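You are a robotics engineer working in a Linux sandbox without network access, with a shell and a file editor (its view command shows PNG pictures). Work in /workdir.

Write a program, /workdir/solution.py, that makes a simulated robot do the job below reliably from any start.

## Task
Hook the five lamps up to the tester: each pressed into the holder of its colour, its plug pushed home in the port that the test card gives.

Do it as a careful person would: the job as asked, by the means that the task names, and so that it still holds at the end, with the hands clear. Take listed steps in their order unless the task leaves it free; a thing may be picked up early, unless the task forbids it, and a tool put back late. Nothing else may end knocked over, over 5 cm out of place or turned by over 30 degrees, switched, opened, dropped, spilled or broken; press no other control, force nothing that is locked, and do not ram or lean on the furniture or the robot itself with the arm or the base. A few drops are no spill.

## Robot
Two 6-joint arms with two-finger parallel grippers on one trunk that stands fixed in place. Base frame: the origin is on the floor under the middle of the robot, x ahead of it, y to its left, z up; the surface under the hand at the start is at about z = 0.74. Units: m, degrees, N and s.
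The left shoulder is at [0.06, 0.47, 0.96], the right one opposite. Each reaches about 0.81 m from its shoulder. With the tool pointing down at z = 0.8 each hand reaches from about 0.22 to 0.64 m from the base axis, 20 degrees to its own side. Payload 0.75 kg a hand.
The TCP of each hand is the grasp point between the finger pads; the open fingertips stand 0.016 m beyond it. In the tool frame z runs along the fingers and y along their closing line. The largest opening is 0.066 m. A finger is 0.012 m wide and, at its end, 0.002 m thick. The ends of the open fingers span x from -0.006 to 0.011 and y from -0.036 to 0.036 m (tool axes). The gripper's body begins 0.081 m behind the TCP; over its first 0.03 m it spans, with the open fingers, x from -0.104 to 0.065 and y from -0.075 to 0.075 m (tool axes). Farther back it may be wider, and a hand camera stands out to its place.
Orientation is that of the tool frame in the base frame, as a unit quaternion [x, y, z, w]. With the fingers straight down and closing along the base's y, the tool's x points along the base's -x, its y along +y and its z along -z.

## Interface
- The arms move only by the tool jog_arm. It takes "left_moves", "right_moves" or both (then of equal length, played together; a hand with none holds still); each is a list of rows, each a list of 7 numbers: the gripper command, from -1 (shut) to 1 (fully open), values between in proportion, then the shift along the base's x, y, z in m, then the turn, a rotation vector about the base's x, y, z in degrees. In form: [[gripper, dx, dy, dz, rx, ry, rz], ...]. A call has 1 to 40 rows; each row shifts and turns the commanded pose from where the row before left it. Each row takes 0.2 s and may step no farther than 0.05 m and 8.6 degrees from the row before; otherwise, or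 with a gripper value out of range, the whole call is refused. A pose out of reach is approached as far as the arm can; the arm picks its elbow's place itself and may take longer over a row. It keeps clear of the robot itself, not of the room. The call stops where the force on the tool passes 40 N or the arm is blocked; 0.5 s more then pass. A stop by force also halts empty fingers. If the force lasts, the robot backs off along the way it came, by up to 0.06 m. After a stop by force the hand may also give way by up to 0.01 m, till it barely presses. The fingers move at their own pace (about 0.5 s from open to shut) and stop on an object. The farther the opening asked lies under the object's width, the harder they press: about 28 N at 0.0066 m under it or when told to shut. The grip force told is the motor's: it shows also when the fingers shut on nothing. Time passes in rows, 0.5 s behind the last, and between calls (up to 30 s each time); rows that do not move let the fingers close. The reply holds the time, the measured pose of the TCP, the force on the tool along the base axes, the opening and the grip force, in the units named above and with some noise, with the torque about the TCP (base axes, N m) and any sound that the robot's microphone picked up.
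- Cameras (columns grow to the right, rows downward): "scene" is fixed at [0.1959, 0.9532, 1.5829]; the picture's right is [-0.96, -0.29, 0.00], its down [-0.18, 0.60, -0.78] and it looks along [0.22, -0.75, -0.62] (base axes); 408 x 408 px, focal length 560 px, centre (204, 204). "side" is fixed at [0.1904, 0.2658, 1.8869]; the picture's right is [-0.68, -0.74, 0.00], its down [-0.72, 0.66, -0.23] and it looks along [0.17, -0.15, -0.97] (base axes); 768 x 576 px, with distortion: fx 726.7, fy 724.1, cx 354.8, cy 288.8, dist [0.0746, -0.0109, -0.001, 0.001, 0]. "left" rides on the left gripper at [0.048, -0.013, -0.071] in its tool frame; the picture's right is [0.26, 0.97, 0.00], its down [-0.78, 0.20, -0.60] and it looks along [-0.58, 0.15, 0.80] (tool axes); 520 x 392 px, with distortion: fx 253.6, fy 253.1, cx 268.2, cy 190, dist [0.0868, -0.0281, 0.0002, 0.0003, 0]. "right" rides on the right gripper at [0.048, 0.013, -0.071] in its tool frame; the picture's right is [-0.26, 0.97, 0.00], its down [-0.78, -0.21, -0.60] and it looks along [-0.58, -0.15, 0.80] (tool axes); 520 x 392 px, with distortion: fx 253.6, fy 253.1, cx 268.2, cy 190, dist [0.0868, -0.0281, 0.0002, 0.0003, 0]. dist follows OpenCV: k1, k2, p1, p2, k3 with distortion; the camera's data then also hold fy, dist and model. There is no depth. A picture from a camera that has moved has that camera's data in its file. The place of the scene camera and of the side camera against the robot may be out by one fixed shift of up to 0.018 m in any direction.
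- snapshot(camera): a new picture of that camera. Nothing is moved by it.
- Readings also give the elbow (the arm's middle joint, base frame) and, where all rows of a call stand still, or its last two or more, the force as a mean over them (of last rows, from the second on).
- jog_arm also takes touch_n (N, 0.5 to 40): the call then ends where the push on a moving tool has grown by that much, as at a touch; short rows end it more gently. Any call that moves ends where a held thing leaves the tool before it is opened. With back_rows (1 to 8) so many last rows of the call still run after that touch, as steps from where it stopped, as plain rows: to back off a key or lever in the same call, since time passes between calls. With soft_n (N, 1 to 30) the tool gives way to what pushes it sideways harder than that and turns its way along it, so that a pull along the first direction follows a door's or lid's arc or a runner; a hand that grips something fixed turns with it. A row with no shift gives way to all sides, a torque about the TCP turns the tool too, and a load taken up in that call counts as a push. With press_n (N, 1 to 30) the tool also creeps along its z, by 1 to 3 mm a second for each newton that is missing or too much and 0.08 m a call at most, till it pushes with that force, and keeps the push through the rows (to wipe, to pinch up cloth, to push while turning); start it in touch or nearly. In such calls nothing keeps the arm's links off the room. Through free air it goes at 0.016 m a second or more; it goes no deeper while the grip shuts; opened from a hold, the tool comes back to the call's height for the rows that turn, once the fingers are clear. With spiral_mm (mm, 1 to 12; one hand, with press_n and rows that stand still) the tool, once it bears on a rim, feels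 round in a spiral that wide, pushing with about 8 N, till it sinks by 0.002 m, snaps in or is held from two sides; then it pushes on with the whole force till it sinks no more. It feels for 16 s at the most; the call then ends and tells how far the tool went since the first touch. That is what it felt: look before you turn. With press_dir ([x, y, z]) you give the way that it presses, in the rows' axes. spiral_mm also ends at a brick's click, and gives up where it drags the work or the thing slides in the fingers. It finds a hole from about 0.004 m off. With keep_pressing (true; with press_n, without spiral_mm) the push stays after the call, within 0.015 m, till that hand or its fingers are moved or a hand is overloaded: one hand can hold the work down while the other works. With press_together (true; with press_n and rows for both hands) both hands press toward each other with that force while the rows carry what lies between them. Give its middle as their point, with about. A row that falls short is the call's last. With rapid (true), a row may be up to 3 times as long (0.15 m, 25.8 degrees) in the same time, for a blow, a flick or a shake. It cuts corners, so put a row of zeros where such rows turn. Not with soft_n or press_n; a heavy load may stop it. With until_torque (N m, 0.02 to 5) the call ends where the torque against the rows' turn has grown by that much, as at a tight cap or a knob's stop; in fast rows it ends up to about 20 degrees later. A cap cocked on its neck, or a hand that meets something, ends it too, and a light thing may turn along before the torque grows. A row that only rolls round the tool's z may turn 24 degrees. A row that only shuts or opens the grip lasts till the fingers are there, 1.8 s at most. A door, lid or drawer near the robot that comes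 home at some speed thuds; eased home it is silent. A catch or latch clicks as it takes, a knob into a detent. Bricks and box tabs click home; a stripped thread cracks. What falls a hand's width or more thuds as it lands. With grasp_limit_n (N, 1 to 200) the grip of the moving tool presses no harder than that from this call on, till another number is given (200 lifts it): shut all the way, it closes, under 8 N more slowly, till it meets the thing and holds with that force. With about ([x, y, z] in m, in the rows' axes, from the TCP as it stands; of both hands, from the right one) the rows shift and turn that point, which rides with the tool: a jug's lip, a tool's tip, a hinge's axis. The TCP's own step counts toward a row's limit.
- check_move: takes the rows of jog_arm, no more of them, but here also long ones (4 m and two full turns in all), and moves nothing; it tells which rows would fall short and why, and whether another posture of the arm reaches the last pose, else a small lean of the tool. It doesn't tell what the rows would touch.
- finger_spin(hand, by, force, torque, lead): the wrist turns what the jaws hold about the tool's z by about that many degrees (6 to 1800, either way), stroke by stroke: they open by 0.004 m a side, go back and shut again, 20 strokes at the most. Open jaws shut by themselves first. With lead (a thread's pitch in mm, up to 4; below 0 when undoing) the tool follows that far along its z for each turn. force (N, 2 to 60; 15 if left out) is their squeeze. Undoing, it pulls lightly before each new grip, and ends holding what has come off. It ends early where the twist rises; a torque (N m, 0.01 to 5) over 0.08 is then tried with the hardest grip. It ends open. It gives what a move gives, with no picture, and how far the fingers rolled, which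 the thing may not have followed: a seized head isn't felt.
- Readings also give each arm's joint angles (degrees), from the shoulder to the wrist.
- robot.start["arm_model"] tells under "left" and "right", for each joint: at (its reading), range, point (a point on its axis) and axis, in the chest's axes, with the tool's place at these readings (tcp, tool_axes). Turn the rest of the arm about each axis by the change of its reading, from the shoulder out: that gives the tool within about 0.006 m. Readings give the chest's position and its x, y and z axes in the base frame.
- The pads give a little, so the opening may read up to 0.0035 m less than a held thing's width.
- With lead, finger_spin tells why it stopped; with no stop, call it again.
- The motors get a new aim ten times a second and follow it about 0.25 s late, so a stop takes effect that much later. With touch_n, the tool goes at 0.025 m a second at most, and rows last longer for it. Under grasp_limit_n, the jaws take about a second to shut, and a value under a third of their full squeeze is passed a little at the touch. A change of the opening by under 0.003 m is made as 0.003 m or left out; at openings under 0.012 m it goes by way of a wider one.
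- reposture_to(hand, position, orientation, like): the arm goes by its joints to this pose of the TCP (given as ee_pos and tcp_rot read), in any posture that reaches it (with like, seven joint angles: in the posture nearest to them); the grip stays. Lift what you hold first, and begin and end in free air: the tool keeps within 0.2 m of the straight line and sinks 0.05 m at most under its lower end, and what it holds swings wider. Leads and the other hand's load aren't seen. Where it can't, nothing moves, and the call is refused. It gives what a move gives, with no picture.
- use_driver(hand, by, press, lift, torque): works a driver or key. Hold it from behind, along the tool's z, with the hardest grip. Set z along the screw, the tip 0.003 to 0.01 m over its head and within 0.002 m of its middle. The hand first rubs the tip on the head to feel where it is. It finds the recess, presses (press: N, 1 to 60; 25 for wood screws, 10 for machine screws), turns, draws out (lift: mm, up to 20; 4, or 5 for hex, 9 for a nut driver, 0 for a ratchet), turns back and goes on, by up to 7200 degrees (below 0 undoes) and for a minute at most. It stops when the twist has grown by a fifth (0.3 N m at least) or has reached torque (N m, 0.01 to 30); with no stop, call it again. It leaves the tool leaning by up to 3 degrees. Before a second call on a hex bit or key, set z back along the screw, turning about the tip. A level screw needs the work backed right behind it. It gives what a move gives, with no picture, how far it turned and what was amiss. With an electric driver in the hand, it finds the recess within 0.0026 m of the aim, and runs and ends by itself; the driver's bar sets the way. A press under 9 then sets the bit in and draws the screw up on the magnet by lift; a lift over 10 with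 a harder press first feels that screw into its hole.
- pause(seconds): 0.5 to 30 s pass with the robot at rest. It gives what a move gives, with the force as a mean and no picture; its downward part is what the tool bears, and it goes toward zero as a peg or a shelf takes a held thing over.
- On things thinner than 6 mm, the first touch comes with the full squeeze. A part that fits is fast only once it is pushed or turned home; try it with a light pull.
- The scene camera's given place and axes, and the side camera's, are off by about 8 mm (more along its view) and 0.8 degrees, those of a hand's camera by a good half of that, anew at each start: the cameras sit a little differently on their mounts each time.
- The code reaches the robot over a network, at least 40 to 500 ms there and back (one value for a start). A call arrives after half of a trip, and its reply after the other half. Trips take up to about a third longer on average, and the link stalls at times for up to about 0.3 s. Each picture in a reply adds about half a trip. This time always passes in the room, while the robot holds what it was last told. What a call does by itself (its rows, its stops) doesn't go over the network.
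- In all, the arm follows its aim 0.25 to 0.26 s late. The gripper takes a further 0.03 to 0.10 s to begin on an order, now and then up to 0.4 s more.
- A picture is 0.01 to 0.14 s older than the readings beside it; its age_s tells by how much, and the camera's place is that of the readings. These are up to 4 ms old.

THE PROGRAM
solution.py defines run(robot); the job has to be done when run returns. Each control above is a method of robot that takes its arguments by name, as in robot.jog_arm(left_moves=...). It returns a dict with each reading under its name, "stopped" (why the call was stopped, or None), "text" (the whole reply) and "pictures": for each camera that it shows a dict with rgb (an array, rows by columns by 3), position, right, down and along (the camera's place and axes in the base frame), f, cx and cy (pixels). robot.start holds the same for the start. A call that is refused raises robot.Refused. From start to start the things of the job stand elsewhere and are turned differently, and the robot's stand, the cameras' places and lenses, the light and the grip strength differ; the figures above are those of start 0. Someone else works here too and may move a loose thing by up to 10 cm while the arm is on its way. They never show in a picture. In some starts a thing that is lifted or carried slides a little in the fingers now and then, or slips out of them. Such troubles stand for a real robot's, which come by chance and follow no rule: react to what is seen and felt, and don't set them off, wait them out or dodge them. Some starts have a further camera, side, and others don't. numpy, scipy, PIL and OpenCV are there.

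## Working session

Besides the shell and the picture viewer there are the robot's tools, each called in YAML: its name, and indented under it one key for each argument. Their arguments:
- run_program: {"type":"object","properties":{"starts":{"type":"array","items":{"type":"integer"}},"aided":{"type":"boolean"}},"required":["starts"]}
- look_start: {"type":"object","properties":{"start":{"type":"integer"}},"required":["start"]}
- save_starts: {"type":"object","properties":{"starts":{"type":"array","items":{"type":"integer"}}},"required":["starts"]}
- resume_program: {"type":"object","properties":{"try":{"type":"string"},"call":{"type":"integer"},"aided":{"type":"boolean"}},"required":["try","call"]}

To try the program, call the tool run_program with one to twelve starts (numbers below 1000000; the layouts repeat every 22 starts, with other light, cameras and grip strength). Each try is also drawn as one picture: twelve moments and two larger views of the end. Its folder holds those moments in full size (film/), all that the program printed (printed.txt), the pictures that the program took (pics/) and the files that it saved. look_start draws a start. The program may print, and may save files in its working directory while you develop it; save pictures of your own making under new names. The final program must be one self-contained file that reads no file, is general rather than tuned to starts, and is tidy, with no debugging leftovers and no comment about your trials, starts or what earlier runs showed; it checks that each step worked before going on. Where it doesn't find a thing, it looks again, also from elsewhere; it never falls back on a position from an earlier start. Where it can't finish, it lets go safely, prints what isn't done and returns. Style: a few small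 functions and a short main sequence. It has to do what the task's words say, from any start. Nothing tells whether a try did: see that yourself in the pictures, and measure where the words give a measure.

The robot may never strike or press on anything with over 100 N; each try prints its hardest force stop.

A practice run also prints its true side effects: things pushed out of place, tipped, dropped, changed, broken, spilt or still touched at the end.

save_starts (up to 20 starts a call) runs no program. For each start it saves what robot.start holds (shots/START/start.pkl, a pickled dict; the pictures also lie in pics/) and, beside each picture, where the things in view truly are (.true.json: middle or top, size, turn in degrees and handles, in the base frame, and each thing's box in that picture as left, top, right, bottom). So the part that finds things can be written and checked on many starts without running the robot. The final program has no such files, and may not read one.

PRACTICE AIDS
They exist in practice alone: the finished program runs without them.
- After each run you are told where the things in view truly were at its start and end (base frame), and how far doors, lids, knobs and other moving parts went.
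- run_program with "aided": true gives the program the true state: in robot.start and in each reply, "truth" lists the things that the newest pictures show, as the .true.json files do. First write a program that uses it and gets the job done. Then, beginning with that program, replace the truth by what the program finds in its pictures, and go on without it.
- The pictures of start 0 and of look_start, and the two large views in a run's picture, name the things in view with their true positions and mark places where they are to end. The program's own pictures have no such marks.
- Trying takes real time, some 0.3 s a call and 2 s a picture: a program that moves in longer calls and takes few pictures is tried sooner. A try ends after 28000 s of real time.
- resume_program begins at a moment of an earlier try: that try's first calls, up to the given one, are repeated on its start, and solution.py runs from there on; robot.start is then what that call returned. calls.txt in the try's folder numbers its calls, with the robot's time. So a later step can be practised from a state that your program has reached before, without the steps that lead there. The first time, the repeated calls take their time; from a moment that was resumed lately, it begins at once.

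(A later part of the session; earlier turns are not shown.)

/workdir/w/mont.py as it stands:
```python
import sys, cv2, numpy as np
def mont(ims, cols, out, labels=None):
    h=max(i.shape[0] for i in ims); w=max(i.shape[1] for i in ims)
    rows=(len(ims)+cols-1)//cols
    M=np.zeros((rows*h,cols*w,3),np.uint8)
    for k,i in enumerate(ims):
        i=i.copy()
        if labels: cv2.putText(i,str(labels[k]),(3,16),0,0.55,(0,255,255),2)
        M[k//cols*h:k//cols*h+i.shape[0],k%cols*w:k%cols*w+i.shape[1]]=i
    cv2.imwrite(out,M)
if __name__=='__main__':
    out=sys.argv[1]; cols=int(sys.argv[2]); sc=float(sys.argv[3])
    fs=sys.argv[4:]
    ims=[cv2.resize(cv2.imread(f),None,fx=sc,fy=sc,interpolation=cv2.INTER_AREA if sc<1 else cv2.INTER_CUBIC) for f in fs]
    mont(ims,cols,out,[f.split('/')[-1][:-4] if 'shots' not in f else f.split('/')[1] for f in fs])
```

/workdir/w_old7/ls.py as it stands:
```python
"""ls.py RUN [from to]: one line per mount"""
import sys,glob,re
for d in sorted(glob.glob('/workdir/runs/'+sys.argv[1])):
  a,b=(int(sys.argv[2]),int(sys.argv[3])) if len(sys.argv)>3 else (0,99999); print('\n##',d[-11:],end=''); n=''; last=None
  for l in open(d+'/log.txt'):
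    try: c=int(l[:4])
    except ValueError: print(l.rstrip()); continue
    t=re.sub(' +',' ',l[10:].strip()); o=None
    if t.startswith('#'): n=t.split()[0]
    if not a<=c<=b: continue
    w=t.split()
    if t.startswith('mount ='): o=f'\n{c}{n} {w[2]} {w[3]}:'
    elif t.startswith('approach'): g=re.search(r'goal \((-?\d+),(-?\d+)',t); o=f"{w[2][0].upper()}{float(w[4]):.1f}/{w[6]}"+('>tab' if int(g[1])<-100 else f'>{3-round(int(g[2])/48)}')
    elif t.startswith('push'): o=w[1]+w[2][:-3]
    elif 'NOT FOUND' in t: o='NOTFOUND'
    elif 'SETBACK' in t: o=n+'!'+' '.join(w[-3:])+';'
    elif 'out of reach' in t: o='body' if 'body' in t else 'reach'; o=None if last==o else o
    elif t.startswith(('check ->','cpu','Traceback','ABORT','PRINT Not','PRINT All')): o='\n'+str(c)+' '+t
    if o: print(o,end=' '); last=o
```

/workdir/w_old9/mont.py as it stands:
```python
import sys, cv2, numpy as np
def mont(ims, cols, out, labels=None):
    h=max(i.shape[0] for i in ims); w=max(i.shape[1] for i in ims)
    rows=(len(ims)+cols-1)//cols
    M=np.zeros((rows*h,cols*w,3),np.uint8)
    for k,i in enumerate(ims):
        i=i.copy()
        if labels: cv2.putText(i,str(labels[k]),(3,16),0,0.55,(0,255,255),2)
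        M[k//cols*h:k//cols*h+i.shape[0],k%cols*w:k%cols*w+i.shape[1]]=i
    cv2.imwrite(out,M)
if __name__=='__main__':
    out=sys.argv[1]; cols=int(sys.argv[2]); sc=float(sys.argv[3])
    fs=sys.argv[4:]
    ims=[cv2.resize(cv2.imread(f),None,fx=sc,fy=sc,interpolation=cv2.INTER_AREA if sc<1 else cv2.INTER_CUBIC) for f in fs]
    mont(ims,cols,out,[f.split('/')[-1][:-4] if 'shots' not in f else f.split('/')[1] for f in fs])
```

run_program:
  starts: [166,167,168,175,162,174,164,158,159,170,172,163]
  aided: true

```text
start 166: the program ran to its end; ended at 1065 s after 518 calls; force stops 0; side effects: none; picture: runs/043_start166/film.png
truly, at the start (base frame, m): orange lamp lead middle [0.438, 0.05, 0.747]; orange plate lamp middle [0.578, 0.063, 0.774], turned -106.0 degrees; orange lamp plug middle [0.359, -0.083, 0.746], turned -108.0 degrees; red lamp lead middle [0.505, -0.309, 0.747]; red plate lamp middle [0.647, -0.369, 0.774], turned -104.0 degrees; red lamp plug middle [0.463, -0.175, 0.746], turned -111.0 degrees; white lamp lead middle [0.447, 0.207, 0.747]; white plate lamp middle [0.608, 0.169, 0.774], turned -106.0 degrees; white lamp plug middle [0.314, 0.159, 0.746], turned 46.0 degrees; blue lamp lead middle [0.475, -0.376, 0.747]; blue plate lamp middle [0.634, -0.423, 0.774], turned -104.0 degrees; blue lamp plug middle [0.384, -0.268, 0.746], turned 109.0 degrees; green lamp lead middle [0.439, 0.134, 0.747]; green plate lamp middle [0.593, 0.116, 0.774], turned -106.0 degrees; green lamp plug middle [0.337, 0.038, 0.746], turned -98.0 degrees; brown kit mailer middle [0.415, 0.64, 0.741], turned -90.0 degrees
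truly, at the end (base frame, m): orange lamp lead middle [0.47, -0.092, 0.774]; orange plate lamp middle [0.547, -0.067, 0.807], turned -128.0 degrees; orange lamp plug middle [0.499, -0.175, 0.766], turned 23.0 degrees; red lamp lead middle [0.442, -0.133, 0.762]; red plate lamp middle [0.556, -0.114, 0.807], turned -81.0 degrees; red lamp plug middle [0.48, -0.081, 0.766], turned 102.0 degrees; white lamp lead middle [0.464, -0.194, 0.766]; white plate lamp middle [0.566, -0.161, 0.807], turned -131.0 degrees; white lamp plug middle [0.517, -0.269, 0.766], turned 101.0 degrees; blue lamp lead middle [0.459, -0.19, 0.761]; blue plate lamp middle [0.575, -0.208, 0.807], turned -89.0 degrees; blue lamp plug middle [0.488, -0.128, 0.766], turned -149.0 degrees; green lamp lead middle [0.473, -0.228, 0.764]; green plate lamp middle [0.585, -0.256, 0.807], turned -96.0 degrees; green lamp plug middle [0.508, -0.222, 0.766], turned -80.0 degrees; brown kit mailer right front ear middle [0.323, 0.485, 0.741], turned to -0.0 degrees (shut 90.0, open 0.0)
truly, parts that move: brown kit mailer right front ear turns from 90 (shut) to 0 (open) degrees: -0 at the start, -0 to -0 on the way, -0 at the end

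start 167: the program ran to its end; ended at 1031 s after 399 calls; force stops 0; side effects: none; picture: runs/043_start167/film.png
truly, at the start (base frame, m): orange lamp lead middle [0.375, 0.116, 0.747]; orange plate lamp middle [0.507, 0.163, 0.774], turned -92.0 degrees; orange lamp plug middle [0.33, -0.032, 0.746], turned -93.0 degrees; red lamp lead middle [0.382, -0.25, 0.747]; red plate lamp middle [0.536, -0.236, 0.774], turned -76.0 degrees; red lamp plug middle [0.282, -0.151, 0.746], turned -83.0 degrees; white lamp lead middle [0.345, 0.271, 0.747]; white plate lamp middle [0.511, 0.272, 0.774], turned -92.0 degrees; white lamp plug middle [0.228, 0.192, 0.746], turned 60.0 degrees; blue lamp lead middle [0.387, -0.323, 0.747]; blue plate lamp middle [0.55, -0.29, 0.774], turned -76.0 degrees; blue lamp plug middle [0.256, -0.271, 0.746], turned 137.0 degrees; green lamp lead middle [0.355, 0.198, 0.747]; green plate lamp middle [0.509, 0.218, 0.774], turned -92.0 degrees; green lamp plug middle [0.279, 0.08, 0.746], turned -84.0 degrees; lamp tester middle [0.447, -0.022, 0.768], turned -102.0 degrees
truly, at the end (base frame, m): orange lamp lead middle [0.35, 0.077, 0.765]; orange plate lamp middle [0.466, 0.072, 0.807], turned -106.0 degrees; orange lamp plug middle [0.38, -0.008, 0.766], turned 43.0 degrees; red lamp lead middle [0.392, 0.038, 0.779]; red plate lamp middle [0.456, 0.025, 0.807], turned -59.0 degrees; red lamp plug middle [0.399, 0.087, 0.766], turned -104.0 degrees; white lamp lead middle [0.341, -0.009, 0.774]; white plate lamp middle [0.446, -0.022, 0.807], turned -127.0 degrees; white lamp plug middle [0.359, -0.101, 0.766], turned -100.0 degrees; blue lamp lead middle [0.331, -0.029, 0.769]; blue plate lamp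 middle [0.437, -0.069, 0.807], turned -74.0 degrees; blue lamp plug middle [0.389, 0.04, 0.765], turned -116.0 degrees; green lamp lead middle [0.341, -0.068, 0.762]; green plate lamp middle [0.427, -0.116, 0.807], turned -134.0 degrees; green lamp plug middle [0.367, -0.055, 0.766], turned -100.0 degrees; brown kit mailer right inner wall middle [0.315, 0.508, 0.741], turned to 0.0 degrees (shut 90.0, open 0.0)
truly, parts that move: brown kit mailer right inner wall turns from 90 (shut) to 0 (open) degrees: 0 at the start, 0 to 0 on the way, 0 at the end; brown kit mailer right wall top turns from 90 (shut) to 0 (open) degrees: 0 at the start, 0 to 0 on the way, 0 at the end

start 168: the program ran to its end; ended at 869 s after 398 calls; force stops 1, the hardest at 40 N; side effects: none; picture: runs/043_start168/film.png
truly, at the start (base frame, m): orange lamp lead middle [0.413, 0.236, 0.747]; orange plate lamp middle [0.539, 0.298, 0.774], turned -86.0 degrees; orange lamp plug middle [0.386, 0.084, 0.746], turned -87.0 degrees; red lamp lead middle [0.461, -0.18, 0.747]; red plate lamp middle [0.612, -0.146, 0.774], turned -68.0 degrees; red lamp plug middle [0.348, -0.095, 0.746], turned -75.0 degrees; white lamp lead middle [0.366, 0.387, 0.747]; white plate lamp middle [0.531, 0.407, 0.774], turned -86.0 degrees; white lamp plug middle [0.259, 0.295, 0.746], turned 67.0 degrees; blue lamp lead middle [0.475, -0.252, 0.747]; blue plate lamp middle [0.632, -0.197, 0.774], turned -68.0 degrees; blue lamp plug middle [0.339, -0.218, 0.746], turned 145.0 degrees; green lamp lead middle [0.385, 0.316, 0.747]; green plate lamp middle [0.535, 0.352, 0.774], turned -86.0 degrees; green lamp plug middle [0.322, 0.19, 0.746], turned -78.0 degrees;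 lamp tester middle [0.496, 0.065, 0.768], turned -96.0 degrees
truly, at the end (base frame, m): orange lamp lead middle [0.393, 0.156, 0.765]; orange plate lamp middle [0.509, 0.16, 0.807], turned -108.0 degrees; orange lamp plug middle [0.428, 0.073, 0.766], turned 68.0 degrees; red lamp lead middle [0.386, 0.126, 0.766]; red plate lamp middle [0.503, 0.113, 0.807], turned -68.0 degrees; red lamp plug middle [0.441, 0.168, 0.766], turned 83.0 degrees; white lamp lead middle [0.413, 0.01, 0.777]; white plate lamp middle [0.497, 0.065, 0.807], turned -88.0 degrees; white lamp plug middle [0.418, -0.022, 0.766], turned 90.0 degrees; blue lamp lead middle [0.38, 0.066, 0.769]; blue plate lamp middle [0.492, 0.017, 0.807], turned -65.0 degrees; blue lamp plug middle [0.434, 0.121, 0.766], turned -87.0 degrees; green lamp lead middle [0.37, 0.006, 0.771]; green plate lamp middle [0.486, -0.03, 0.807], turned -126.0 degrees; green lamp plug middle [0.424, 0.025, 0.766], turned -97.0 degrees; fixings packet middle [0.335, 0.52, 0.75], turned -4.0 degrees

start 175: the program ran to its end; ended at 1080 s after 446 calls; force stops 1, the hardest at 40 N; side effects: none; picture: runs/043_start175/film.png
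truly, at the start (base frame, m): orange lamp lead middle [0.348, 0.202, 0.747]; orange plate lamp middle [0.487, 0.22, 0.774], turned -104.0 degrees; orange lamp plug middle [0.273, 0.067, 0.746], turned -106.0 degrees; red lamp lead middle [0.373, -0.183, 0.747]; red plate lamp middle [0.522, -0.228, 0.774], turned -97.0 degrees; red lamp plug middle [0.318, -0.054, 0.746], turned -104.0 degrees; white lamp lead middle [0.351, 0.359, 0.747]; white plate lamp middle [0.514, 0.326, 0.774], turned -104.0 degrees; white lamp plug middle [0.22, 0.307, 0.746], turned 48.0 degrees; blue lamp lead middle [0.351, -0.253, 0.747]; blue plate lamp middle [0.515, -0.282, 0.774], turned -97.0 degrees; blue lamp plug middle [0.249, -0.156, 0.746], turned 116.0 degrees; green lamp lead middle [0.346, 0.286, 0.747]; green plate lamp middle [0.5, 0.273, 0.774], turned -104.0 degrees; green lamp plug middle [0.246, 0.187, 0.746], turned -97.0 degrees; lamp tester middle [0.505, 0.002, 0.768], turned -89.0 degrees
truly, at the end (base frame, m): orange lamp lead middle [0.397, 0.093, 0.77]; orange plate lamp middle [0.505, 0.099, 0.807], turned -116.0 degrees; orange lamp plug middle [0.437, 0.002, 0.766], turned -85.0 degrees; red lamp lead middle [0.396, 0.037, 0.766]; red plate lamp middle [0.506, 0.051, 0.807], turned -54.0 degrees; red lamp plug middle [0.437, 0.098, 0.766], turned -92.0 degrees; white lamp lead middle [0.418, -0.046, 0.773]; white plate lamp middle [0.506, 0.003, 0.807], turned -138.0 degrees; white lamp plug middle [0.437, -0.094, 0.766], turned -112.0 degrees; blue lamp lead middle [0.392, -0.022, 0.765]; blue plate lamp middle [0.506, -0.045, 0.807], turned -73.0 degrees; blue lamp plug middle [0.437, 0.051, 0.766], turned -96.0 degrees; green lamp lead middle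 [0.425, -0.1, 0.778]; green plate lamp middle [0.506, -0.093, 0.807], turned -156.0 degrees; green lamp plug middle [0.437, -0.046, 0.766], turned -2.0 degrees; fixings packet middle [0.285, 0.47, 0.75], turned -4.0 degrees

start 162: the program ran to its end; ended at 990 s after 448 calls; force stops 1, the hardest at 40 N; side effects: none; picture: runs/043_start162/film.png
truly, at the start (base frame, m): orange lamp lead middle [0.379, 0.06, 0.747]; orange plate lamp middle [0.515, 0.093, 0.774], turned -98.0 degrees; orange lamp plug middle [0.32, -0.083, 0.746], turned -99.0 degrees; red lamp lead middle [0.353, -0.274, 0.747]; red plate lamp middle [0.505, -0.306, 0.774], turned -92.0 degrees; red lamp plug middle [0.286, -0.151, 0.746], turned -99.0 degrees; white lamp lead middle [0.364, 0.217, 0.747]; white plate lamp middle [0.53, 0.202, 0.774], turned -98.0 degrees; white lamp plug middle [0.24, 0.15, 0.746], turned 55.0 degrees; blue lamp lead middle [0.337, -0.346, 0.747]; blue plate lamp middle [0.503, -0.36, 0.774], turned -92.0 degrees; blue lamp plug middle [0.227, -0.258, 0.746], turned 121.0 degrees; green lamp lead middle [0.368, 0.143, 0.747]; green plate lamp middle [0.522, 0.147, 0.774], turned -98.0 degrees; green lamp plug middle [0.28, 0.033, 0.746], turned -90.0 degrees; lamp rack middle [0.522, 0.147, 0.751], turned -98.0 degrees
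truly, at the end (base frame, m): orange lamp lead middle [0.399, -0.024, 0.773]; orange plate lamp middle [0.476, -0.013, 0.807], turned -114.0 degrees; orange lamp plug middle [0.4, -0.104, 0.766], turned -91.0 degrees; red lamp lead middle [0.362, -0.054, 0.761]; red plate lamp middle [0.473, -0.061, 0.807], turned -84.0 degrees; red lamp plug middle [0.408, -0.009, 0.766], turned -100.0 degrees; white lamp lead middle [0.382, -0.092, 0.769]; white plate lamp middle [0.469, -0.109, 0.807], turned -134.0 degrees; white lamp plug middle [0.394, -0.2, 0.766], turned -91.0 degrees; blue lamp lead middle [0.378, -0.139, 0.781]; blue plate lamp middle [0.466, -0.157, 0.807], turned -71.0 degrees; blue lamp plug middle [0.404, -0.056, 0.766], turned 106.0 degrees; green lamp lead middle [0.396, -0.119, 0.773]; green plate lamp middle [0.463, -0.205, 0.807], turned -130.0 degrees; green lamp plug middle [0.398, -0.152, 0.766], turned 86.0 degrees; brown kit mailer right front ear middle [0.273, 0.535, 0.741], turned to -0.0 degrees (shut 90.0, open 0.0)
truly, parts that move: brown kit mailer right front ear turns from 90 (shut) to 0 (open) degrees: -0 at the start, -0 to -0 on the way, -0 at the end

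start 174: the program ran to its end; ended at 976 s after 406 calls; force stops 0; side effects: none; picture: runs/043_start174/film.png
truly, at the start (base frame, m): orange lamp lead middle [0.378, 0.036, 0.747]; orange plate lamp middle [0.492, 0.118, 0.774], turned -75.0 degrees; orange lamp plug middle [0.378, -0.119, 0.746], turned -77.0 degrees; red lamp lead middle [0.382, -0.332, 0.747]; red plate lamp middle [0.524, -0.392, 0.774], turned -104.0 degrees; red lamp plug middle [0.34, -0.197, 0.746], turned -111.0 degrees; white lamp lead middle [0.305, 0.175, 0.747]; white plate lamp middle [0.464, 0.225, 0.774], turned -75.0 degrees; white lamp plug middle [0.216, 0.066, 0.746], turned 77.0 degrees; blue lamp lead middle [0.352, -0.399, 0.747]; blue plate lamp middle [0.511, -0.446, 0.774], turned -104.0 degrees; blue lamp plug middle [0.261, -0.291, 0.746], turned 109.0 degrees; green lamp lead middle [0.336, 0.109, 0.747]; green plate lamp middle [0.478, 0.171, 0.774], turned -75.0 degrees; green lamp plug middle [0.297, -0.026, 0.746], turned -68.0 degrees; lamp rack middle [0.478, 0.171, 0.751], turned -75.0 degrees
truly, at the end (base frame, m): orange lamp lead middle [0.425, -0.056, 0.775]; orange plate lamp middle [0.494, -0.048, 0.807], turned -103.0 degrees; orange lamp plug middle [0.431, -0.147, 0.766], turned -86.0 degrees; red lamp lead middle [0.384, -0.101, 0.762]; red plate lamp middle [0.496, -0.096, 0.807], turned -79.0 degrees; red lamp plug middle [0.425, -0.051, 0.766], turned 129.0 degrees; white lamp lead middle [0.394, -0.197, 0.765]; white plate lamp middle [0.499, -0.143, 0.807], turned -92.0 degrees; white lamp plug middle [0.435, -0.243, 0.766], turned 93.0 degrees; blue lamp lead middle [0.408, -0.18, 0.783]; blue plate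 lamp middle [0.502, -0.191, 0.807], turned -77.0 degrees; blue lamp plug middle [0.428, -0.099, 0.765], turned 180.0 degrees; green lamp lead middle [0.389, -0.203, 0.766]; green plate lamp middle [0.504, -0.239, 0.807], turned -96.0 degrees; green lamp plug middle [0.433, -0.195, 0.766], turned 93.0 degrees; brown kit mailer right outer wall middle [0.315, 0.477, 0.741], turned to 0.0 degrees (shut 90.0, open 0.0)
truly, parts that move: brown kit mailer right outer wall turns from 90 (shut) to 0 (open) degrees: 0 at the start, 0 to 0 on the way, 0 at the end

start 164: the program ran to its end; ended at 1028 s after 429 calls; force stops 1, the hardest at 48 N; side effects: none; picture: runs/043_start164/film.png
truly, at the start (base frame, m): orange lamp lead middle [0.411, -0.034, 0.747]; orange plate lamp middle [0.543, 0.016, 0.774], turned -91.0 degrees; orange lamp plug middle [0.369, -0.182, 0.746], turned -92.0 degrees; red lamp lead middle [0.468, -0.357, 0.747]; red plate lamp middle [0.623, -0.36, 0.774], turned -82.0 degrees; red lamp plug middle [0.38, -0.248, 0.746], turned -89.0 degrees; white lamp lead middle [0.378, 0.121, 0.747]; white plate lamp middle [0.545, 0.126, 0.774], turned -91.0 degrees; white lamp plug middle [0.263, 0.04, 0.746], turned 61.0 degrees; blue lamp lead middle [0.466, -0.43, 0.747]; blue plate lamp middle [0.631, -0.414, 0.774], turned -82.0 degrees; blue lamp plug middle [0.341, -0.364, 0.746], turned 131.0 degrees; green lamp lead middle [0.39, 0.048, 0.747]; green plate lamp middle [0.544, 0.071, 0.774], turned -91.0 degrees; green lamp plug middle [0.316, -0.071, 0.746], turned -83.0 degrees; lamp tester middle [0.49, -0.167, 0.768], turned -96.0 degrees
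truly, at the end (base frame, m): orange lamp lead middle [0.386, -0.087, 0.767]; orange plate lamp middle [0.502, -0.072, 0.807], turned -139.0 degrees; orange lamp plug middle [0.421, -0.16, 0.766], turned -88.0 degrees; red lamp lead middle [0.396, -0.117, 0.761]; red plate lamp middle [0.496, -0.12, 0.807], turned -85.0 degrees; red lamp plug middle [0.433, -0.064, 0.766], turned 84.0 degrees; white lamp lead middle [0.375, -0.175, 0.765]; white plate lamp middle [0.491, -0.167, 0.807], turned -117.0 degrees; white lamp plug middle [0.411, -0.255, 0.766], turned -92.0 degrees; blue lamp lead middle [0.372, -0.172, 0.767]; blue plate lamp middle [0.485, -0.215, 0.807], turned -100.0 degrees; blue lamp plug middle [0.427, -0.112, 0.766], turned 148.0 degrees; green lamp lead middle [0.391, -0.181, 0.774]; green plate lamp middle [0.48, -0.263, 0.807], turned -145.0 degrees; green lamp plug middle [0.417, -0.207, 0.766], turned 84.0 degrees; brown kit mailer right front ear middle [0.273, 0.485, 0.741], turned to -0.0 degrees (shut 90.0, open 0.0)
truly, parts that move: brown kit mailer right front ear turns from 90 (shut) to 0 (open) degrees: -0 at the start, -0 to -0 on the way, -0 at the end; brown kit mailer right outer wall turns from 90 (shut) to 0 (open) degrees: 0 at the start, 0 to 0 on the way, 0 at the end

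start 158: the program ran to its end; ended at 948 s after 453 calls; force stops 0; side effects: none; picture: runs/043_start158/film.png
truly, at the start (base frame, m): orange lamp lead middle [0.391, 0.066, 0.747]; orange plate lamp middle [0.511, 0.139, 0.774], turned -80.0 degrees; orange lamp plug middle [0.378, -0.088, 0.746], turned -82.0 degrees; red lamp lead middle [0.317, -0.296, 0.747]; red plate lamp middle [0.461, -0.352, 0.774], turned -102.0 degrees; red lamp plug middle [0.271, -0.163, 0.746], turned -109.0 degrees; white lamp lead middle [0.329, 0.211, 0.747]; white plate lamp middle [0.492, 0.247, 0.774], turned -80.0 degrees; white lamp plug middle [0.231, 0.11, 0.746], turned 72.0 degrees; blue lamp lead middle [0.289, -0.364, 0.747]; blue plate lamp middle [0.45, -0.406, 0.774], turned -102.0 degrees; blue lamp plug middle [0.195, -0.259, 0.746], turned 111.0 degrees; green lamp lead middle [0.355, 0.142, 0.747]; green plate lamp middle [0.501, 0.193, 0.774], turned -80.0 degrees; green lamp plug middle [0.305, 0.011, 0.746], turned -72.0 degrees; lamp tester middle [0.491, -0.154, 0.768], turned -82.0 degrees
truly, at the end (base frame, m): orange lamp lead middle [0.408, -0.07, 0.764]; orange plate lamp middle [0.483, -0.058, 0.807], turned -115.0 degrees; orange lamp plug middle [0.425, -0.16, 0.766], turned 96.0 degrees; red lamp lead middle [0.394, -0.123, 0.773]; red plate lamp middle [0.489, -0.105, 0.807], turned -76.0 degrees; red lamp plug middle [0.415, -0.065, 0.766], turned 104.0 degrees; white lamp lead middle [0.393, -0.185, 0.761]; white plate lamp middle [0.494, -0.153, 0.807], turned -85.0 degrees; white lamp plug middle [0.436, -0.256, 0.766], turned -83.0 degrees; blue lamp lead middle [0.376, -0.172, 0.775]; blue plate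 lamp middle [0.499, -0.201, 0.807], turned -96.0 degrees; blue lamp plug middle [0.42, -0.112, 0.767], turned -154.0 degrees; green lamp lead middle [0.402, -0.219, 0.764]; green plate lamp middle [0.504, -0.249, 0.807], turned -100.0 degrees; green lamp plug middle [0.429, -0.207, 0.766], turned -94.0 degrees; brown kit mailer right outer wall middle [0.315, 0.477, 0.741], turned to 0.0 degrees (shut 90.0, open 0.0)
truly, parts that move: brown kit mailer right outer wall turns from 90 (shut) to 0 (open) degrees: 0 at the start, 0 to 0 on the way, 0 at the end

start 159: the program ran to its end; ended at 802 s after 369 calls; force stops 0; side effects: none; picture: runs/043_start159/film.png
truly, at the start (base frame, m): orange lamp lead middle [0.348, 0.126, 0.747]; orange plate lamp middle [0.479, 0.174, 0.774], turned -91.0 degrees; orange lamp plug middle [0.305, -0.023, 0.746], turned -93.0 degrees; red lamp lead middle [0.318, -0.203, 0.747]; red plate lamp middle [0.472, -0.214, 0.774], turned -85.0 degrees; red lamp plug middle [0.235, -0.089, 0.746], turned -92.0 degrees; white lamp lead middle [0.316, 0.28, 0.747]; white plate lamp middle [0.482, 0.284, 0.774], turned -91.0 degrees; white lamp plug middle [0.2, 0.2, 0.746], turned 61.0 degrees; blue lamp lead middle [0.311, -0.276, 0.747]; blue plate lamp middle [0.477, -0.269, 0.774], turned -85.0 degrees; blue lamp plug middle [0.19, -0.203, 0.746], turned 128.0 degrees; green lamp lead middle [0.327, 0.208, 0.747]; green plate lamp middle [0.481, 0.229, 0.774], turned -91.0 degrees; green lamp plug middle [0.252, 0.089, 0.746], turned -84.0 degrees; lamp rack middle [0.481, 0.229, 0.751], turned -91.0 degrees
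truly, at the end (base frame, m): orange lamp lead middle [0.324, 0.071, 0.763]; orange plate lamp middle [0.438, 0.077, 0.807], turned -100.0 degrees; orange lamp plug middle [0.359, -0.011, 0.766], turned -91.0 degrees; red lamp lead middle [0.383, 0.056, 0.785]; red plate lamp middle [0.432, 0.029, 0.807], turned -72.0 degrees; red lamp plug middle [0.37, 0.085, 0.766], turned -97.0 degrees; white lamp lead middle [0.33, -0.068, 0.773]; white plate lamp middle [0.427, -0.018, 0.807], turned -111.0 degrees; white lamp plug middle [0.348, -0.106, 0.766], turned 88.0 degrees; blue lamp lead middle [0.31, -0.032, 0.775]; blue plate lamp middle [0.422, -0.066, 0.807], turned -92.0 degrees; blue lamp plug middle [0.364, 0.037, 0.765], turned -109.0 degrees; green lamp lead middle [0.316, -0.073, 0.778]; green plate lamp middle [0.416, -0.114, 0.807], turned -131.0 degrees; green lamp plug middle [0.353, -0.058, 0.766], turned 89.0 degrees; fixings packet middle [0.285, 0.47, 0.75], turned -4.0 degrees

start 170: the program ran to its end; ended at 1064 s after 450 calls; force stops 0; side effects: none; picture: runs/043_start170/film.png
truly, at the start (base frame, m): orange lamp lead middle [0.375, 0.17, 0.747]; orange plate lamp middle [0.508, 0.217, 0.774], turned -92.0 degrees; orange lamp plug middle [0.331, 0.022, 0.746], turned -93.0 degrees; red lamp lead middle [0.323, -0.151, 0.747]; red plate lamp middle [0.477, -0.166, 0.774], turned -86.0 degrees; red lamp plug middle [0.243, -0.035, 0.746], turned -93.0 degrees; white lamp lead middle [0.345, 0.324, 0.747]; white plate lamp middle [0.511, 0.327, 0.774], turned -92.0 degrees; white lamp plug middle [0.228, 0.245, 0.746], turned 61.0 degrees; blue lamp lead middle [0.314, -0.224, 0.747]; blue plate lamp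 middle [0.481, -0.221, 0.774], turned -86.0 degrees; blue lamp plug middle [0.195, -0.149, 0.746], turned 127.0 degrees; green lamp lead middle [0.356, 0.252, 0.747]; green plate lamp middle [0.509, 0.272, 0.774], turned -92.0 degrees; green lamp plug middle [0.28, 0.133, 0.746], turned -84.0 degrees; lamp tester middle [0.418, 0.016, 0.768], turned -88.0 degrees
truly, at the end (base frame, m): orange lamp lead middle [0.329, 0.071, 0.763]; orange plate lamp middle [0.414, 0.112, 0.807], turned -93.0 degrees; orange lamp plug middle [0.349, 0.014, 0.766], turned 92.0 degrees; red lamp lead middle [0.322, 0.057, 0.774]; red plate lamp middle [0.416, 0.064, 0.807], turned -59.0 degrees; red lamp plug middle [0.345, 0.11, 0.766], turned -147.0 degrees; white lamp lead middle [0.319, -0.001, 0.785]; white plate lamp middle [0.418, 0.016, 0.807], turned -114.0 degrees; white lamp plug middle [0.353, -0.083, 0.766], turned -84.0 degrees; blue lamp lead middle [0.304, -0.006, 0.763]; blue plate lamp middle [0.42, -0.032, 0.807], turned -82.0 degrees; blue lamp plug middle [0.346, 0.061, 0.766], turned -96.0 degrees; green lamp lead middle [0.333, -0.002, 0.773]; green plate lamp middle [0.421, -0.08, 0.807], turned -113.0 degrees; green lamp plug middle [0.35, -0.035, 0.766], turned -86.0 degrees; gold bolt pot middle [0.375, -0.595, 0.769], turned 21.0 degrees

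start 172: the program ran to its end; ended at 1202 s after 481 calls; force stops 8, the hardest at 48 N; side effects: lamp rack is still touched; picture: runs/043_start172/film.png
truly, at the start (base frame, m): orange lamp lead middle [0.421, 0.161, 0.747]; orange plate lamp middle [0.534, 0.245, 0.774], turned -75.0 degrees; orange lamp plug middle [0.422, 0.006, 0.746], turned -76.0 degrees; red lamp lead middle [0.444, -0.241, 0.747]; red plate lamp middle [0.585, -0.306, 0.774], turned -105.0 degrees; red lamp plug middle [0.406, -0.106, 0.746], turned -112.0 degrees; white lamp lead middle [0.347, 0.3, 0.747]; white plate lamp middle [0.505, 0.351, 0.774], turned -75.0 degrees; white lamp plug middle [0.259, 0.19, 0.746], turned 77.0 degrees; blue lamp lead middle [0.412, -0.307, 0.747]; blue plate lamp middle [0.57, -0.359, 0.774], turned -105.0 degrees; blue lamp plug middle [0.324, -0.197, 0.746], turned 108.0 degrees; green lamp lead middle [0.378, 0.234, 0.747]; green plate lamp middle [0.519, 0.298, 0.774], turned -75.0 degrees; green lamp plug middle [0.34, 0.098, 0.746], turned -67.0 degrees; lamp rack middle [0.519, 0.298, 0.751], turned -75.0 degrees
truly, at the end (base frame, m): orange lamp lead middle [0.408, 0.048, 0.765]; orange plate lamp middle [0.523, 0.058, 0.807], turned -101.0 degrees; orange lamp plug middle [0.448, -0.034, 0.766], turned -87.0 degrees; red lamp lead middle [0.438, 0.046, 0.764]; red plate lamp middle [0.52, 0.01, 0.807], turned -67.0 degrees; red lamp plug middle [0.454, 0.062, 0.766], turned 84.0 degrees; white lamp lead middle [0.35, 0.171, 0.751]; white plate lamp middle [0.489, 0.24, 0.75], turned -154.0 degrees; white lamp plug middle [0.296, 0.036, 0.746], turned -144.0 degrees; blue lamp lead middle [0.402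, -0.053, 0.763]; blue plate lamp middle [0.514, -0.086, 0.807], turned -89.0 degrees; blue lamp plug middle [0.448, 0.014, 0.766], turned -97.0 degrees; green lamp lead middle [0.421, -0.076, 0.77]; green plate lamp middle [0.511, -0.134, 0.807], turned -108.0 degrees; green lamp plug middle [0.445, -0.082, 0.766], turned -82.0 degrees; lamp rack middle [0.518, 0.299, 0.751], turned -75.0 degrees
truly, parts that move: brown kit mailer right inner wall turns from 90 (shut) to 0 (open) degrees: 0 at the start, 0 to 0 on the way, 0 at the end; brown kit mailer right front ear turns from 90 (shut) to 0 (open) degrees: -0 at the start, -0 to -0 on the way, -0 at the end

start 163: the program ran to its end; ended at 495 s after 160 calls; force stops 1, the hardest at 66 N; side effects: lamp orange is still touched; picture: runs/043_start163/film.png
truly, at the start (base frame, m): orange lamp lead middle [0.454, 0.171, 0.747]; orange plate lamp middle [0.593, 0.188, 0.774], turned -104.0 degrees; orange lamp plug middle [0.379, 0.036, 0.746], turned -106.0 degrees; red lamp lead middle [0.384, -0.252, 0.747]; red plate lamp middle [0.537, -0.276, 0.774], turned -90.0 degrees; red lamp plug middle [0.312, -0.132, 0.746], turned -97.0 degrees; white lamp lead middle [0.458, 0.328, 0.747]; white plate lamp middle [0.621, 0.295, 0.774], turned -104.0 degrees; white lamp plug middle [0.327, 0.276, 0.746], turned 48.0 degrees; blue lamp lead middle [0.371, -0.324, 0.747]; blue plate lamp middle [0.538, -0.331, 0.774], turned -90.0 degrees; blue lamp plug middle [0.257, -0.242, 0.746], turned 123.0 degrees; green lamp lead middle [0.453, 0.255, 0.747]; green plate lamp middle [0.607, 0.241, 0.774], turned -104.0 degrees; green lamp plug middle [0.353, 0.156, 0.746], turned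 -97.0 degrees; lamp tester middle [0.533, -0.059, 0.768], turned -105.0 degrees
truly, at the end (base frame, m): orange lamp lead middle [0.409, 0.035, 0.857]; orange plate lamp middle [0.432, -0.024, 0.939], turned -108.0 degrees; orange lamp plug middle [0.331, -0.006, 0.748], turned -40.0 degrees; red lamp lead middle [0.384, -0.252, 0.747]; red plate lamp middle [0.537, -0.276, 0.774], turned -90.0 degrees; red lamp plug middle [0.312, -0.132, 0.746], turned -97.0 degrees; white lamp lead middle [0.456, 0.33, 0.747]; white plate lamp middle [0.621, 0.295, 0.774], turned -106.0 degrees; white lamp plug middle [0.31, 0.294, 0.746], turned 113.0 degrees; blue lamp lead middle [0.371, -0.324, 0.747]; blue plate lamp middle [0.538, -0.331, 0.774], turned -90.0 degrees; blue lamp plug middle [0.257, -0.242, 0.746], turned 123.0 degrees; green lamp lead middle [0.452, 0.256, 0.747]; green plate lamp middle [0.605, 0.242, 0.774], turned -106.0 degrees; green lamp plug middle [0.353, 0.156, 0.746], turned -85.0 degrees; lamp tester middle [0.533, -0.059, 0.768], turned -105.0 degrees
truly, parts that move: brown kit mailer right inner wall turns from 90 (shut) to 0 (open) degrees: 0 at the start, 0 to 0 on the way, 0 at the end
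```

```bash
cd /workdir/w; python3 ls.py '043*' | tr '\n' '|' | sed 's/|##/\n##/g; s/|[0-9]*#[0-9]* / | /g; s/ lamp:/L/g; s/ plug:/P/g; s/  */ /g' | cut -c1-1500
```

```text
## 43_start158 | whiteL L1.6/135>1 R0.7/115>3 SNAP13 | whiteP R1.1/30>5 SNAP11 | greenL L1.5/135>1 #33miss R0.9/115>5 SNAP13 | greenP R0.6/25>4 SNAP18 | orangeL L1.5/130>1 LAID SNAP13 | orangeP R0.7/25>3 SNAP11 | redL R0.7/115>2 LAID SNAP11 | redP R0.7/25>1 #72!reach the tester; FAIL13 R1.3/35>1 SNAP16 | blueL R0.9/115>4 LAID SNAP13 | blueP R0.7/25>2 SNAP11 |452 check -> [] |453 PRINT All five lamps are hooked up. |453 cpu 142 
## 43_start159 | orangeL L0.5/115>1 SNAP11 | orangeP L0.9/25>3 SNAP18 | redL R1.1/115>2 LAID SNAP11 | redP L1.3/30>1 SNAP13 | whiteL L1.0/115>3 LAID SNAP9 | whiteP L1.3/25>5 SNAP11 | greenL L1.7/135>5 LAID SNAP13 | greenP L0.9/30>4 SNAP11 | blueL R0.7/115>4 LAID SNAP13 | blueP R1.2/25>2 SNAP13 |368 check -> [] |369 PRINT All five lamps are hooked up. |369 cpu 141 
## 43_start162 | redL R0.7/115>2 SNAP11 | redP R0.7/30>1 SNAP13 | greenL L0.9/115>1 R1.0/130>5 LAID SNAP20 | greenP R0.8/25>4 SNAP13 | orangeL L0.9/120>1 LAID SNAP13 | orangeP L0.8/195>tab L2.6/25>3 #54STOP SNAP16 | whiteL L2.5/140>3 LAID SNAP16 | whiteP L0.6/25>tab R1.1/25>5 SNAP13 | blueL R0.6/115>4 LAID SNAP13 | blueP R1.5/25>2 SNAP15 |447 check -> [] |448 PRINT All five lamps are hooked up. |448 cpu 173 
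## 43_start163 | orangeL L1.2/125>1 LAID #11!in the fingers; reach #12!in the fingers; reach #13!in the fingers; reach #14!in the fingers; reach #15!in the fingers; reach #15!into its socket; reach #16STOP #16!arm was stopped; L8.1/145>1 reach #21!the orange lamp; reach L9.0/145>1 #28!from near by; body #30!from near by; body #36!be made out; #42!be made out; #48!be made out; |160 ABORT |160 cpu 227 
## 43_start164 | redL R0.6/115>2 SNAP11 | redP R2.7/20>1 #24!reach the tester; SNAP15 | greenL R5.4/140>5 LAID SNAP22 | greenP R0.8/25>4 SNAP9 | whiteL L6.4/145>1 R0.6/120>3 LAID SNAP11 | whiteP R0.7/25>5 #52!gripped 0.0355 0.0; R1.2/35>5 #55STOP #55!arm was stopped; R2.0/25>5 SNAP11 | orangeL R2.3/120>1 LAID SNAP20 | orangeP R0.6/25>3 SNAP15 | blueL R1.0/115>4 SNAP9 | blueP R1.2/25>2 SNAP11 |428 check -> [] |429 PRINT All five lamps are hooked up. |429 cpu 206 
## 43_start166 | redL R0.8/120>2 SNAP16 | redP R0.9/20>1 #25!reach the tester; SNAP11 | blueL R0.6/115>4 SNAP9 | blueP R0.6/25>2 SNAP11 | whiteL L5.8/145>1 #43miss #46miss #49miss R1.6/125>3 LAID SNAP16 | whiteP R1.0/20>5 SNAP11 | greenL L6.0/145>1 #69miss #72miss #75miss R1.3/120>5 LAID SNAP16 | greenP R0.7/25>4 SNAP15 | orangeL L3.7/145>1 reach LAID #95miss #98miss SNAP11 | orangeP R2.1/20>3 SNAP13 |517 check -> [] |518 PRINT All five lamps are hooked up. |518 cpu 169 
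## 43_start167 | orangeL L0.5/115>1 SNAP11 | orangeP L0.9/25>3 SNAP11 | greenL L1.7/135>5 LAID SNAP20 | greenP L0.9/25>4 SNAP13 | redL R1.2/120>2 LAID SNAP16 | redP R3.3/25>1 SNAP15 | whiteL L1.5/115>3 LAID SNAP13 | whiteP L1.9/25>5 SNAP13 | blueL R0.6/115>4 SNAP13 | blueP R1.4/25>2 SNAP15 |398 check -> [] |399 PRINT All five lamps are hooked up. |399 cpu 151 
## 43_start168 | orangeL L0.5/115>1 SNAP13 | orangeP L0.8/25>3 SNAP11 | whiteL L1.0/110>3 LAID SNAP16 | whiteP L0.7/30>5 SNAP11 | greenL L1.3/130>5 LAID SNAP16 | greenP L0.5/30>4 SNAP13 | redL R1.5/125>4 L0.9/125>2 reach LAID SNAP13 | redP L0.6/25>1 SNAP11 | blueL R1.2/120>4 LAID SNAP16 | blueP L1.1/210>tab L0.5/25>2 #76STOP #76!arm was stopped; SNAP20 |397 check -> [] |398 PRINT All five lamps are hooked up. |398 cpu 138 
## 43_start170 | greenL L1.5/135>5 SNAP13 | greenP L0.9/35>4 SNAP15 | orangeL L0.4/115>1 LAID SNAP13 | orangeP L0.7/25>3 SNAP11 | redL R1.3/115>2 LAID #44miss #47miss L0.9/125>2 reach LAID SNAP11 | redP L0.7/25>1 SNAP9 | blueL R0.6/115>4 LAID SNAP18 | blueP R1.1/25>2 SNAP18 | whiteL L0.7/115>3 LAID SNAP11 | whiteP L2.8/25>5 SNAP15 |449 check -> [] |450 PRINT All five lamps are hooked up. |450 cpu 148 
## 43_start172 | orangeL L0.9/125>1 LAID SNAP13 | orangeP L1.4/30>3 SNAP18 | redL R1.6/135>2 LAID SNAP11 | redP R3.1/30>1 SNAP11 | blueL R0.7/115>4 SNAP13 | blueP R0.9/30>2 SNAP13 | greenL L2.4/140>3 R1.3/125>5 LAID SNAP11 | greenP R0.9/25>4 SNAP11 | whiteL L2.4/125>3 LAID #67miss #69!out of reach; reach #70!in the fingers; #71!in the fingers; #72!in the fingers; #72!into its socket; #73STOP #73!arm was stopped; L1.3/180>tab #85STOP #85!arm was stopped; L2.3/180>tab #88STOP #88!arm was stopped; L8.7/180>tab #91STOP #91!arm was stopped; L9.7/180>tab #94STOP #94!arm was stopped; L9.8/150>3 #97STOP #97!arm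 was stopped; L9.7/180>tab #100STOP #100!arm was stopped; L9.7/180>tab #103STOP #103!arm was stopped; |481 ABORT |481 cpu 236 
## 43_start174 | redL R0.7/115>2 SNAP11 | redP R0.5/30>1 SNAP13 | whiteL L1.4/135>1 R0.8/120>3 LAID SNAP16 | whiteP R0.6/25>5 SNAP13 | greenL L1.4/130>1 R1.0/115>5 LAID SNAP22 | greenP R0.6/25>4 SNAP13 | orangeL L1.4/130>1 LAID SNAP22 | orangeP R0.8/25>3 SNAP11 | blueL R0.8/110>4 LAID SNAP16 | blueP R1.2/25>2 SNAP11 |405 check -> [] |406 PRINT All five lamps are hooked up. |406 cpu 131 
## 43_start175 | redL R1.6/135>2 #13miss #16STOP FAIL25 L1.2/120>2 SNAP11 | redP R2.1/30>1 SNAP16 | orangeL L0.5/115>1 SNAP9 | orangeP L0.8/30>3 SNAP13 | greenL L3.0/140>5 LAID SNAP23 | greenP R1.3/25>4 SNAP13 | whiteL L1.1/125>3 LAID #55miss SNAP11 | whiteP R0.8/25>5 SNAP13 | blueL R0.8/120>4 SNAP13 | blueP R1.4/30>2 SNAP11 |445 check -> [] |446 PRINT All five lamps are hooked up. |446 cpu 143 
```

```bash
cd /workdir/w; cat t49.py | head -20; awk '$1>=20 && $1<=75' ../runs/043_start163/log.txt | grep -v "fit " | cut -c1-190 | head -60; python3 t49.py 0.5 3 043_start163:10 043_start163:11 043_start163:12 043_start163:16 043_start163:17 043_start163:18
```

```text
import sys,cv2; sys.path.insert(0,'/workdir/w')
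from mont import mont
L=[a.split(':') for a in sys.argv[3:]]; sc=float(sys.argv[1])/2
mont([cv2.resize(cv2.imread(f'/workdir/runs/{r}/looks/{int(n):03d}.jpg'),None,fx=sc,fy=sc,interpolation=cv2.INTER_AREA) for r,n in L],int(sys.argv[2]),'/workdir/w/m2.png',[r[-7:]+':'+n for r,n in L])
  20    62  #8 look left [476. 234. 968.] [31. 19. 82. -5. 70. 33.]
  20    62 survey -> ol(610,190,762 h60 e-86) rl(538,-279,756 h-115 e-88) wl(645,300,766 h73 e-87) bl(539,-335,763 h-92 e-88) gl(627,245,765 h70 e-87) opNone rp(316,-121,735 h91 e2) wp(359,2
  20    62 order -> ('orange', 'red', 'blue', 'green', 'white')
  20    62 mount =========== orange lamp
  20    62  plan -> left cost 1.29 angle 125 skew 0 rolls 0,10 goal (0,96,2 h0 e-90)
  22    76   #9 look left [555. 187. 864.] [ 38.  34.  87. -42.  37.  66.]
  22    76  approach -> left cost 1.23 angle 125 skew 0 rolls 0,10 goal (0,96,2 h0 e-90)
  24    84   land -> off [-0.1 -0.5 -0.1 -0.1 0.4 -0.2] z823 w6.0 k1.1 (-41.4 4N) (6.5 3N) (-0.1 3N)
  25    84   #10 look left [567. 169. 823.] [ 38.  41.  82. -45.  35.  71.]
  26    87   land -> off [-0.6 0.6 0.3 -0.4 0.0 -0.1] z798 w1.8 k1.2 (-25.7 3N) (0.3 3N)
  27    88  pick -> opening 0.0194 off [0.3 0.0 1.2 0.0 0.0 0.0]
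  33   103   laid (299,18,746 h-177 e0)
  35   105     #11 look left [482.  68. 893.] [ 48.  30.  86. -27.  31.  46.]
  35   105     see_held -> [10.9 -0.3 5.5 -0.0 -26.1 -0.1]
  35   105     !! SETBACK the orange lamp sits askew in the fingers
  37   112        > left hand out of reach, approached as far as the arm can: row 16 (row 16: the arm is stretched; short by 0.003 m and 2.0 degrees)
  38   112        > left hand out of reach, approached as far as the arm can: row 1 (row 1: the arm is stretched; short by 0.008 m and 4.0 degrees)
  39   113        > left hand out of reach, approached as far as the arm can: row 1 (row 1: the arm is stretched; short by 0.014 m and 4.0 degrees)
  40   113     #12 look left [504.  25. 922.] [48. 61. 17. -8. 89. 20.]
  40   113     see_held -> [11.3 -0.3 6.1 0.0 -26.1 -0.3]
  40   113     !! SETBACK the orange lamp sits askew in the fingers
  41   115       > left hand out of reach, approached as far as the arm can: row 3 (row 3: the arm is stretched; short by 0.006 m and 0.0 degrees)
  42   116        > left hand out of reach, approached as far as the arm can: row 1 (row 1: the arm is stretched; short by 0.01 m and 2.0 degrees)
  43   117        > left hand out of reach, approached as far as the arm can: row 1 (row 1: the arm is stretched; short by 0.014 m and 2.0 degrees)
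  44   118        > left hand out of reach, approached as far as the arm can: row 1 (row 1: the arm is stretched; short by 0.025 m and 4.0 degrees)
  45   118        > left hand out of reach, approached as far as the arm can: row 1 (row 1: the arm is stretched; short by 0.023 m and 4.0 degrees)
  46   118     #13 look left [505.  30. 924.] [47. 60. 18. -8. 90. 19.]
  46   118     see_held -> [11.3 -0.4 6.2 0.1 -26.3 -0.4]
  46   118     !! SETBACK the orange lamp sits askew in the fingers
  47   120       > left hand out of reach, approached as far as the arm can: row 3 (row 3: the arm is stretched; short by 0.006 m and 0.0 degrees)
  48   121        > left hand out of reach, approached as far as the arm can: row 1 (row 1: the arm is stretched; short by 0.026 m and 3.0 degrees)
  49   122        > left hand out of reach, approached as far as the arm can: row 1 (row 1: the arm is stretched; short by 0.026 m and 3.0 degrees)
  50   122        > left hand out of reach, approached as far as the arm can: row 1 (row 1: the arm is stretched; short by 0.026 m and 3.0 degrees)
  51   123        > left hand out of reach, approached as far as the arm can: row 1 (row 1: the arm is stretched; short by 0.026 m and 3.0 degrees)
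  52   123     #14 look left [506.  36. 936.] [47. 62. 13. -8. 94. 19.]
  52   123     see_held -> [11.1 -0.4 6.1 0.1 -26.5 -0.5]
  52   123     !! SETBACK the orange lamp sits askew in the fingers
  53   125       > left hand out of reach, approached as far as the arm can: row 2 (row 2: the arm is stretched; short by 0.006 m and 0.0 degrees)
  54   126        > left hand out of reach, approached as far as the arm can: row 1 (row 1: the arm is stretched; short by 0.024 m and 3.0 degrees)
  55   126        > left hand out of reach, approached as far as the arm can: row 1 (row 1: the arm is stretched; short by 0.025 m and 3.0 degrees)
  56   127        > left hand out of reach, approached as far as the arm can: row 1 (row 1: the arm is stretched; short by 0.025 m and 3.0 degrees)
  57   128        > left hand out of reach, approached as far as the arm can: row 1 (row 1: the arm is stretched; short by 0.024 m and 3.0 degrees)
  58   128     #15 look left [506.  39. 936.] [46. 61. 14. -8. 94. 19.]
  58   128     see_held -> [11.1 -0.3 6.1 0.0 -26.5 -0.4]
  58   128     !! SETBACK the orange lamp sits askew in the fingers
  59   129       > left hand out of reach, approached as far as the arm can: row 2 (row 2: the arm is stretched; short by 0.007 m and 0.0 degrees)
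  59   129    !! SETBACK the orange lamp did not go into its socket
  59   129  PRINT the orange lamp did not go into its socket; trying again
  59   129  recover 
  60   130      > left hand out of reach, approached as far as the arm can: row 2 (row 2: the arm is stretched; short by 0.005 m and 0.0 degrees)
  60   130   set_down 
  62   135    #16 look left [375.  45. 901.] [ 57.  34.  71. -10.  70.  61.]
  63   142       > stopped in row 28 (left hand): the force on the tool passed its limit at 66 N (the readings are from after the stop); the commanded pose is now the measured one
  63   142    !! SETBACK the left arm was stopped
  65   145  find orange lamp
  67   151   #17 look left [404.  48. 907.] [ 56.  35.  69. -16.  68.  60.]
  70   161   #18 look right [392. -33. 907.] [ 58.  33.  73. -16.  61.  49.]
  73   171   #19 look left [419. 156. 931.] [44. 22. 86. -9. 66. 48.]
  73   171  find -> (545,136,753 h-123 e-3) true [0.532, 0.151, 0.751] tilt 90
  73   171  plan -> left cost 8.38 angle 145 skew 26 rolls -80,-10 goal (0,96,2 h0 e-90)
```

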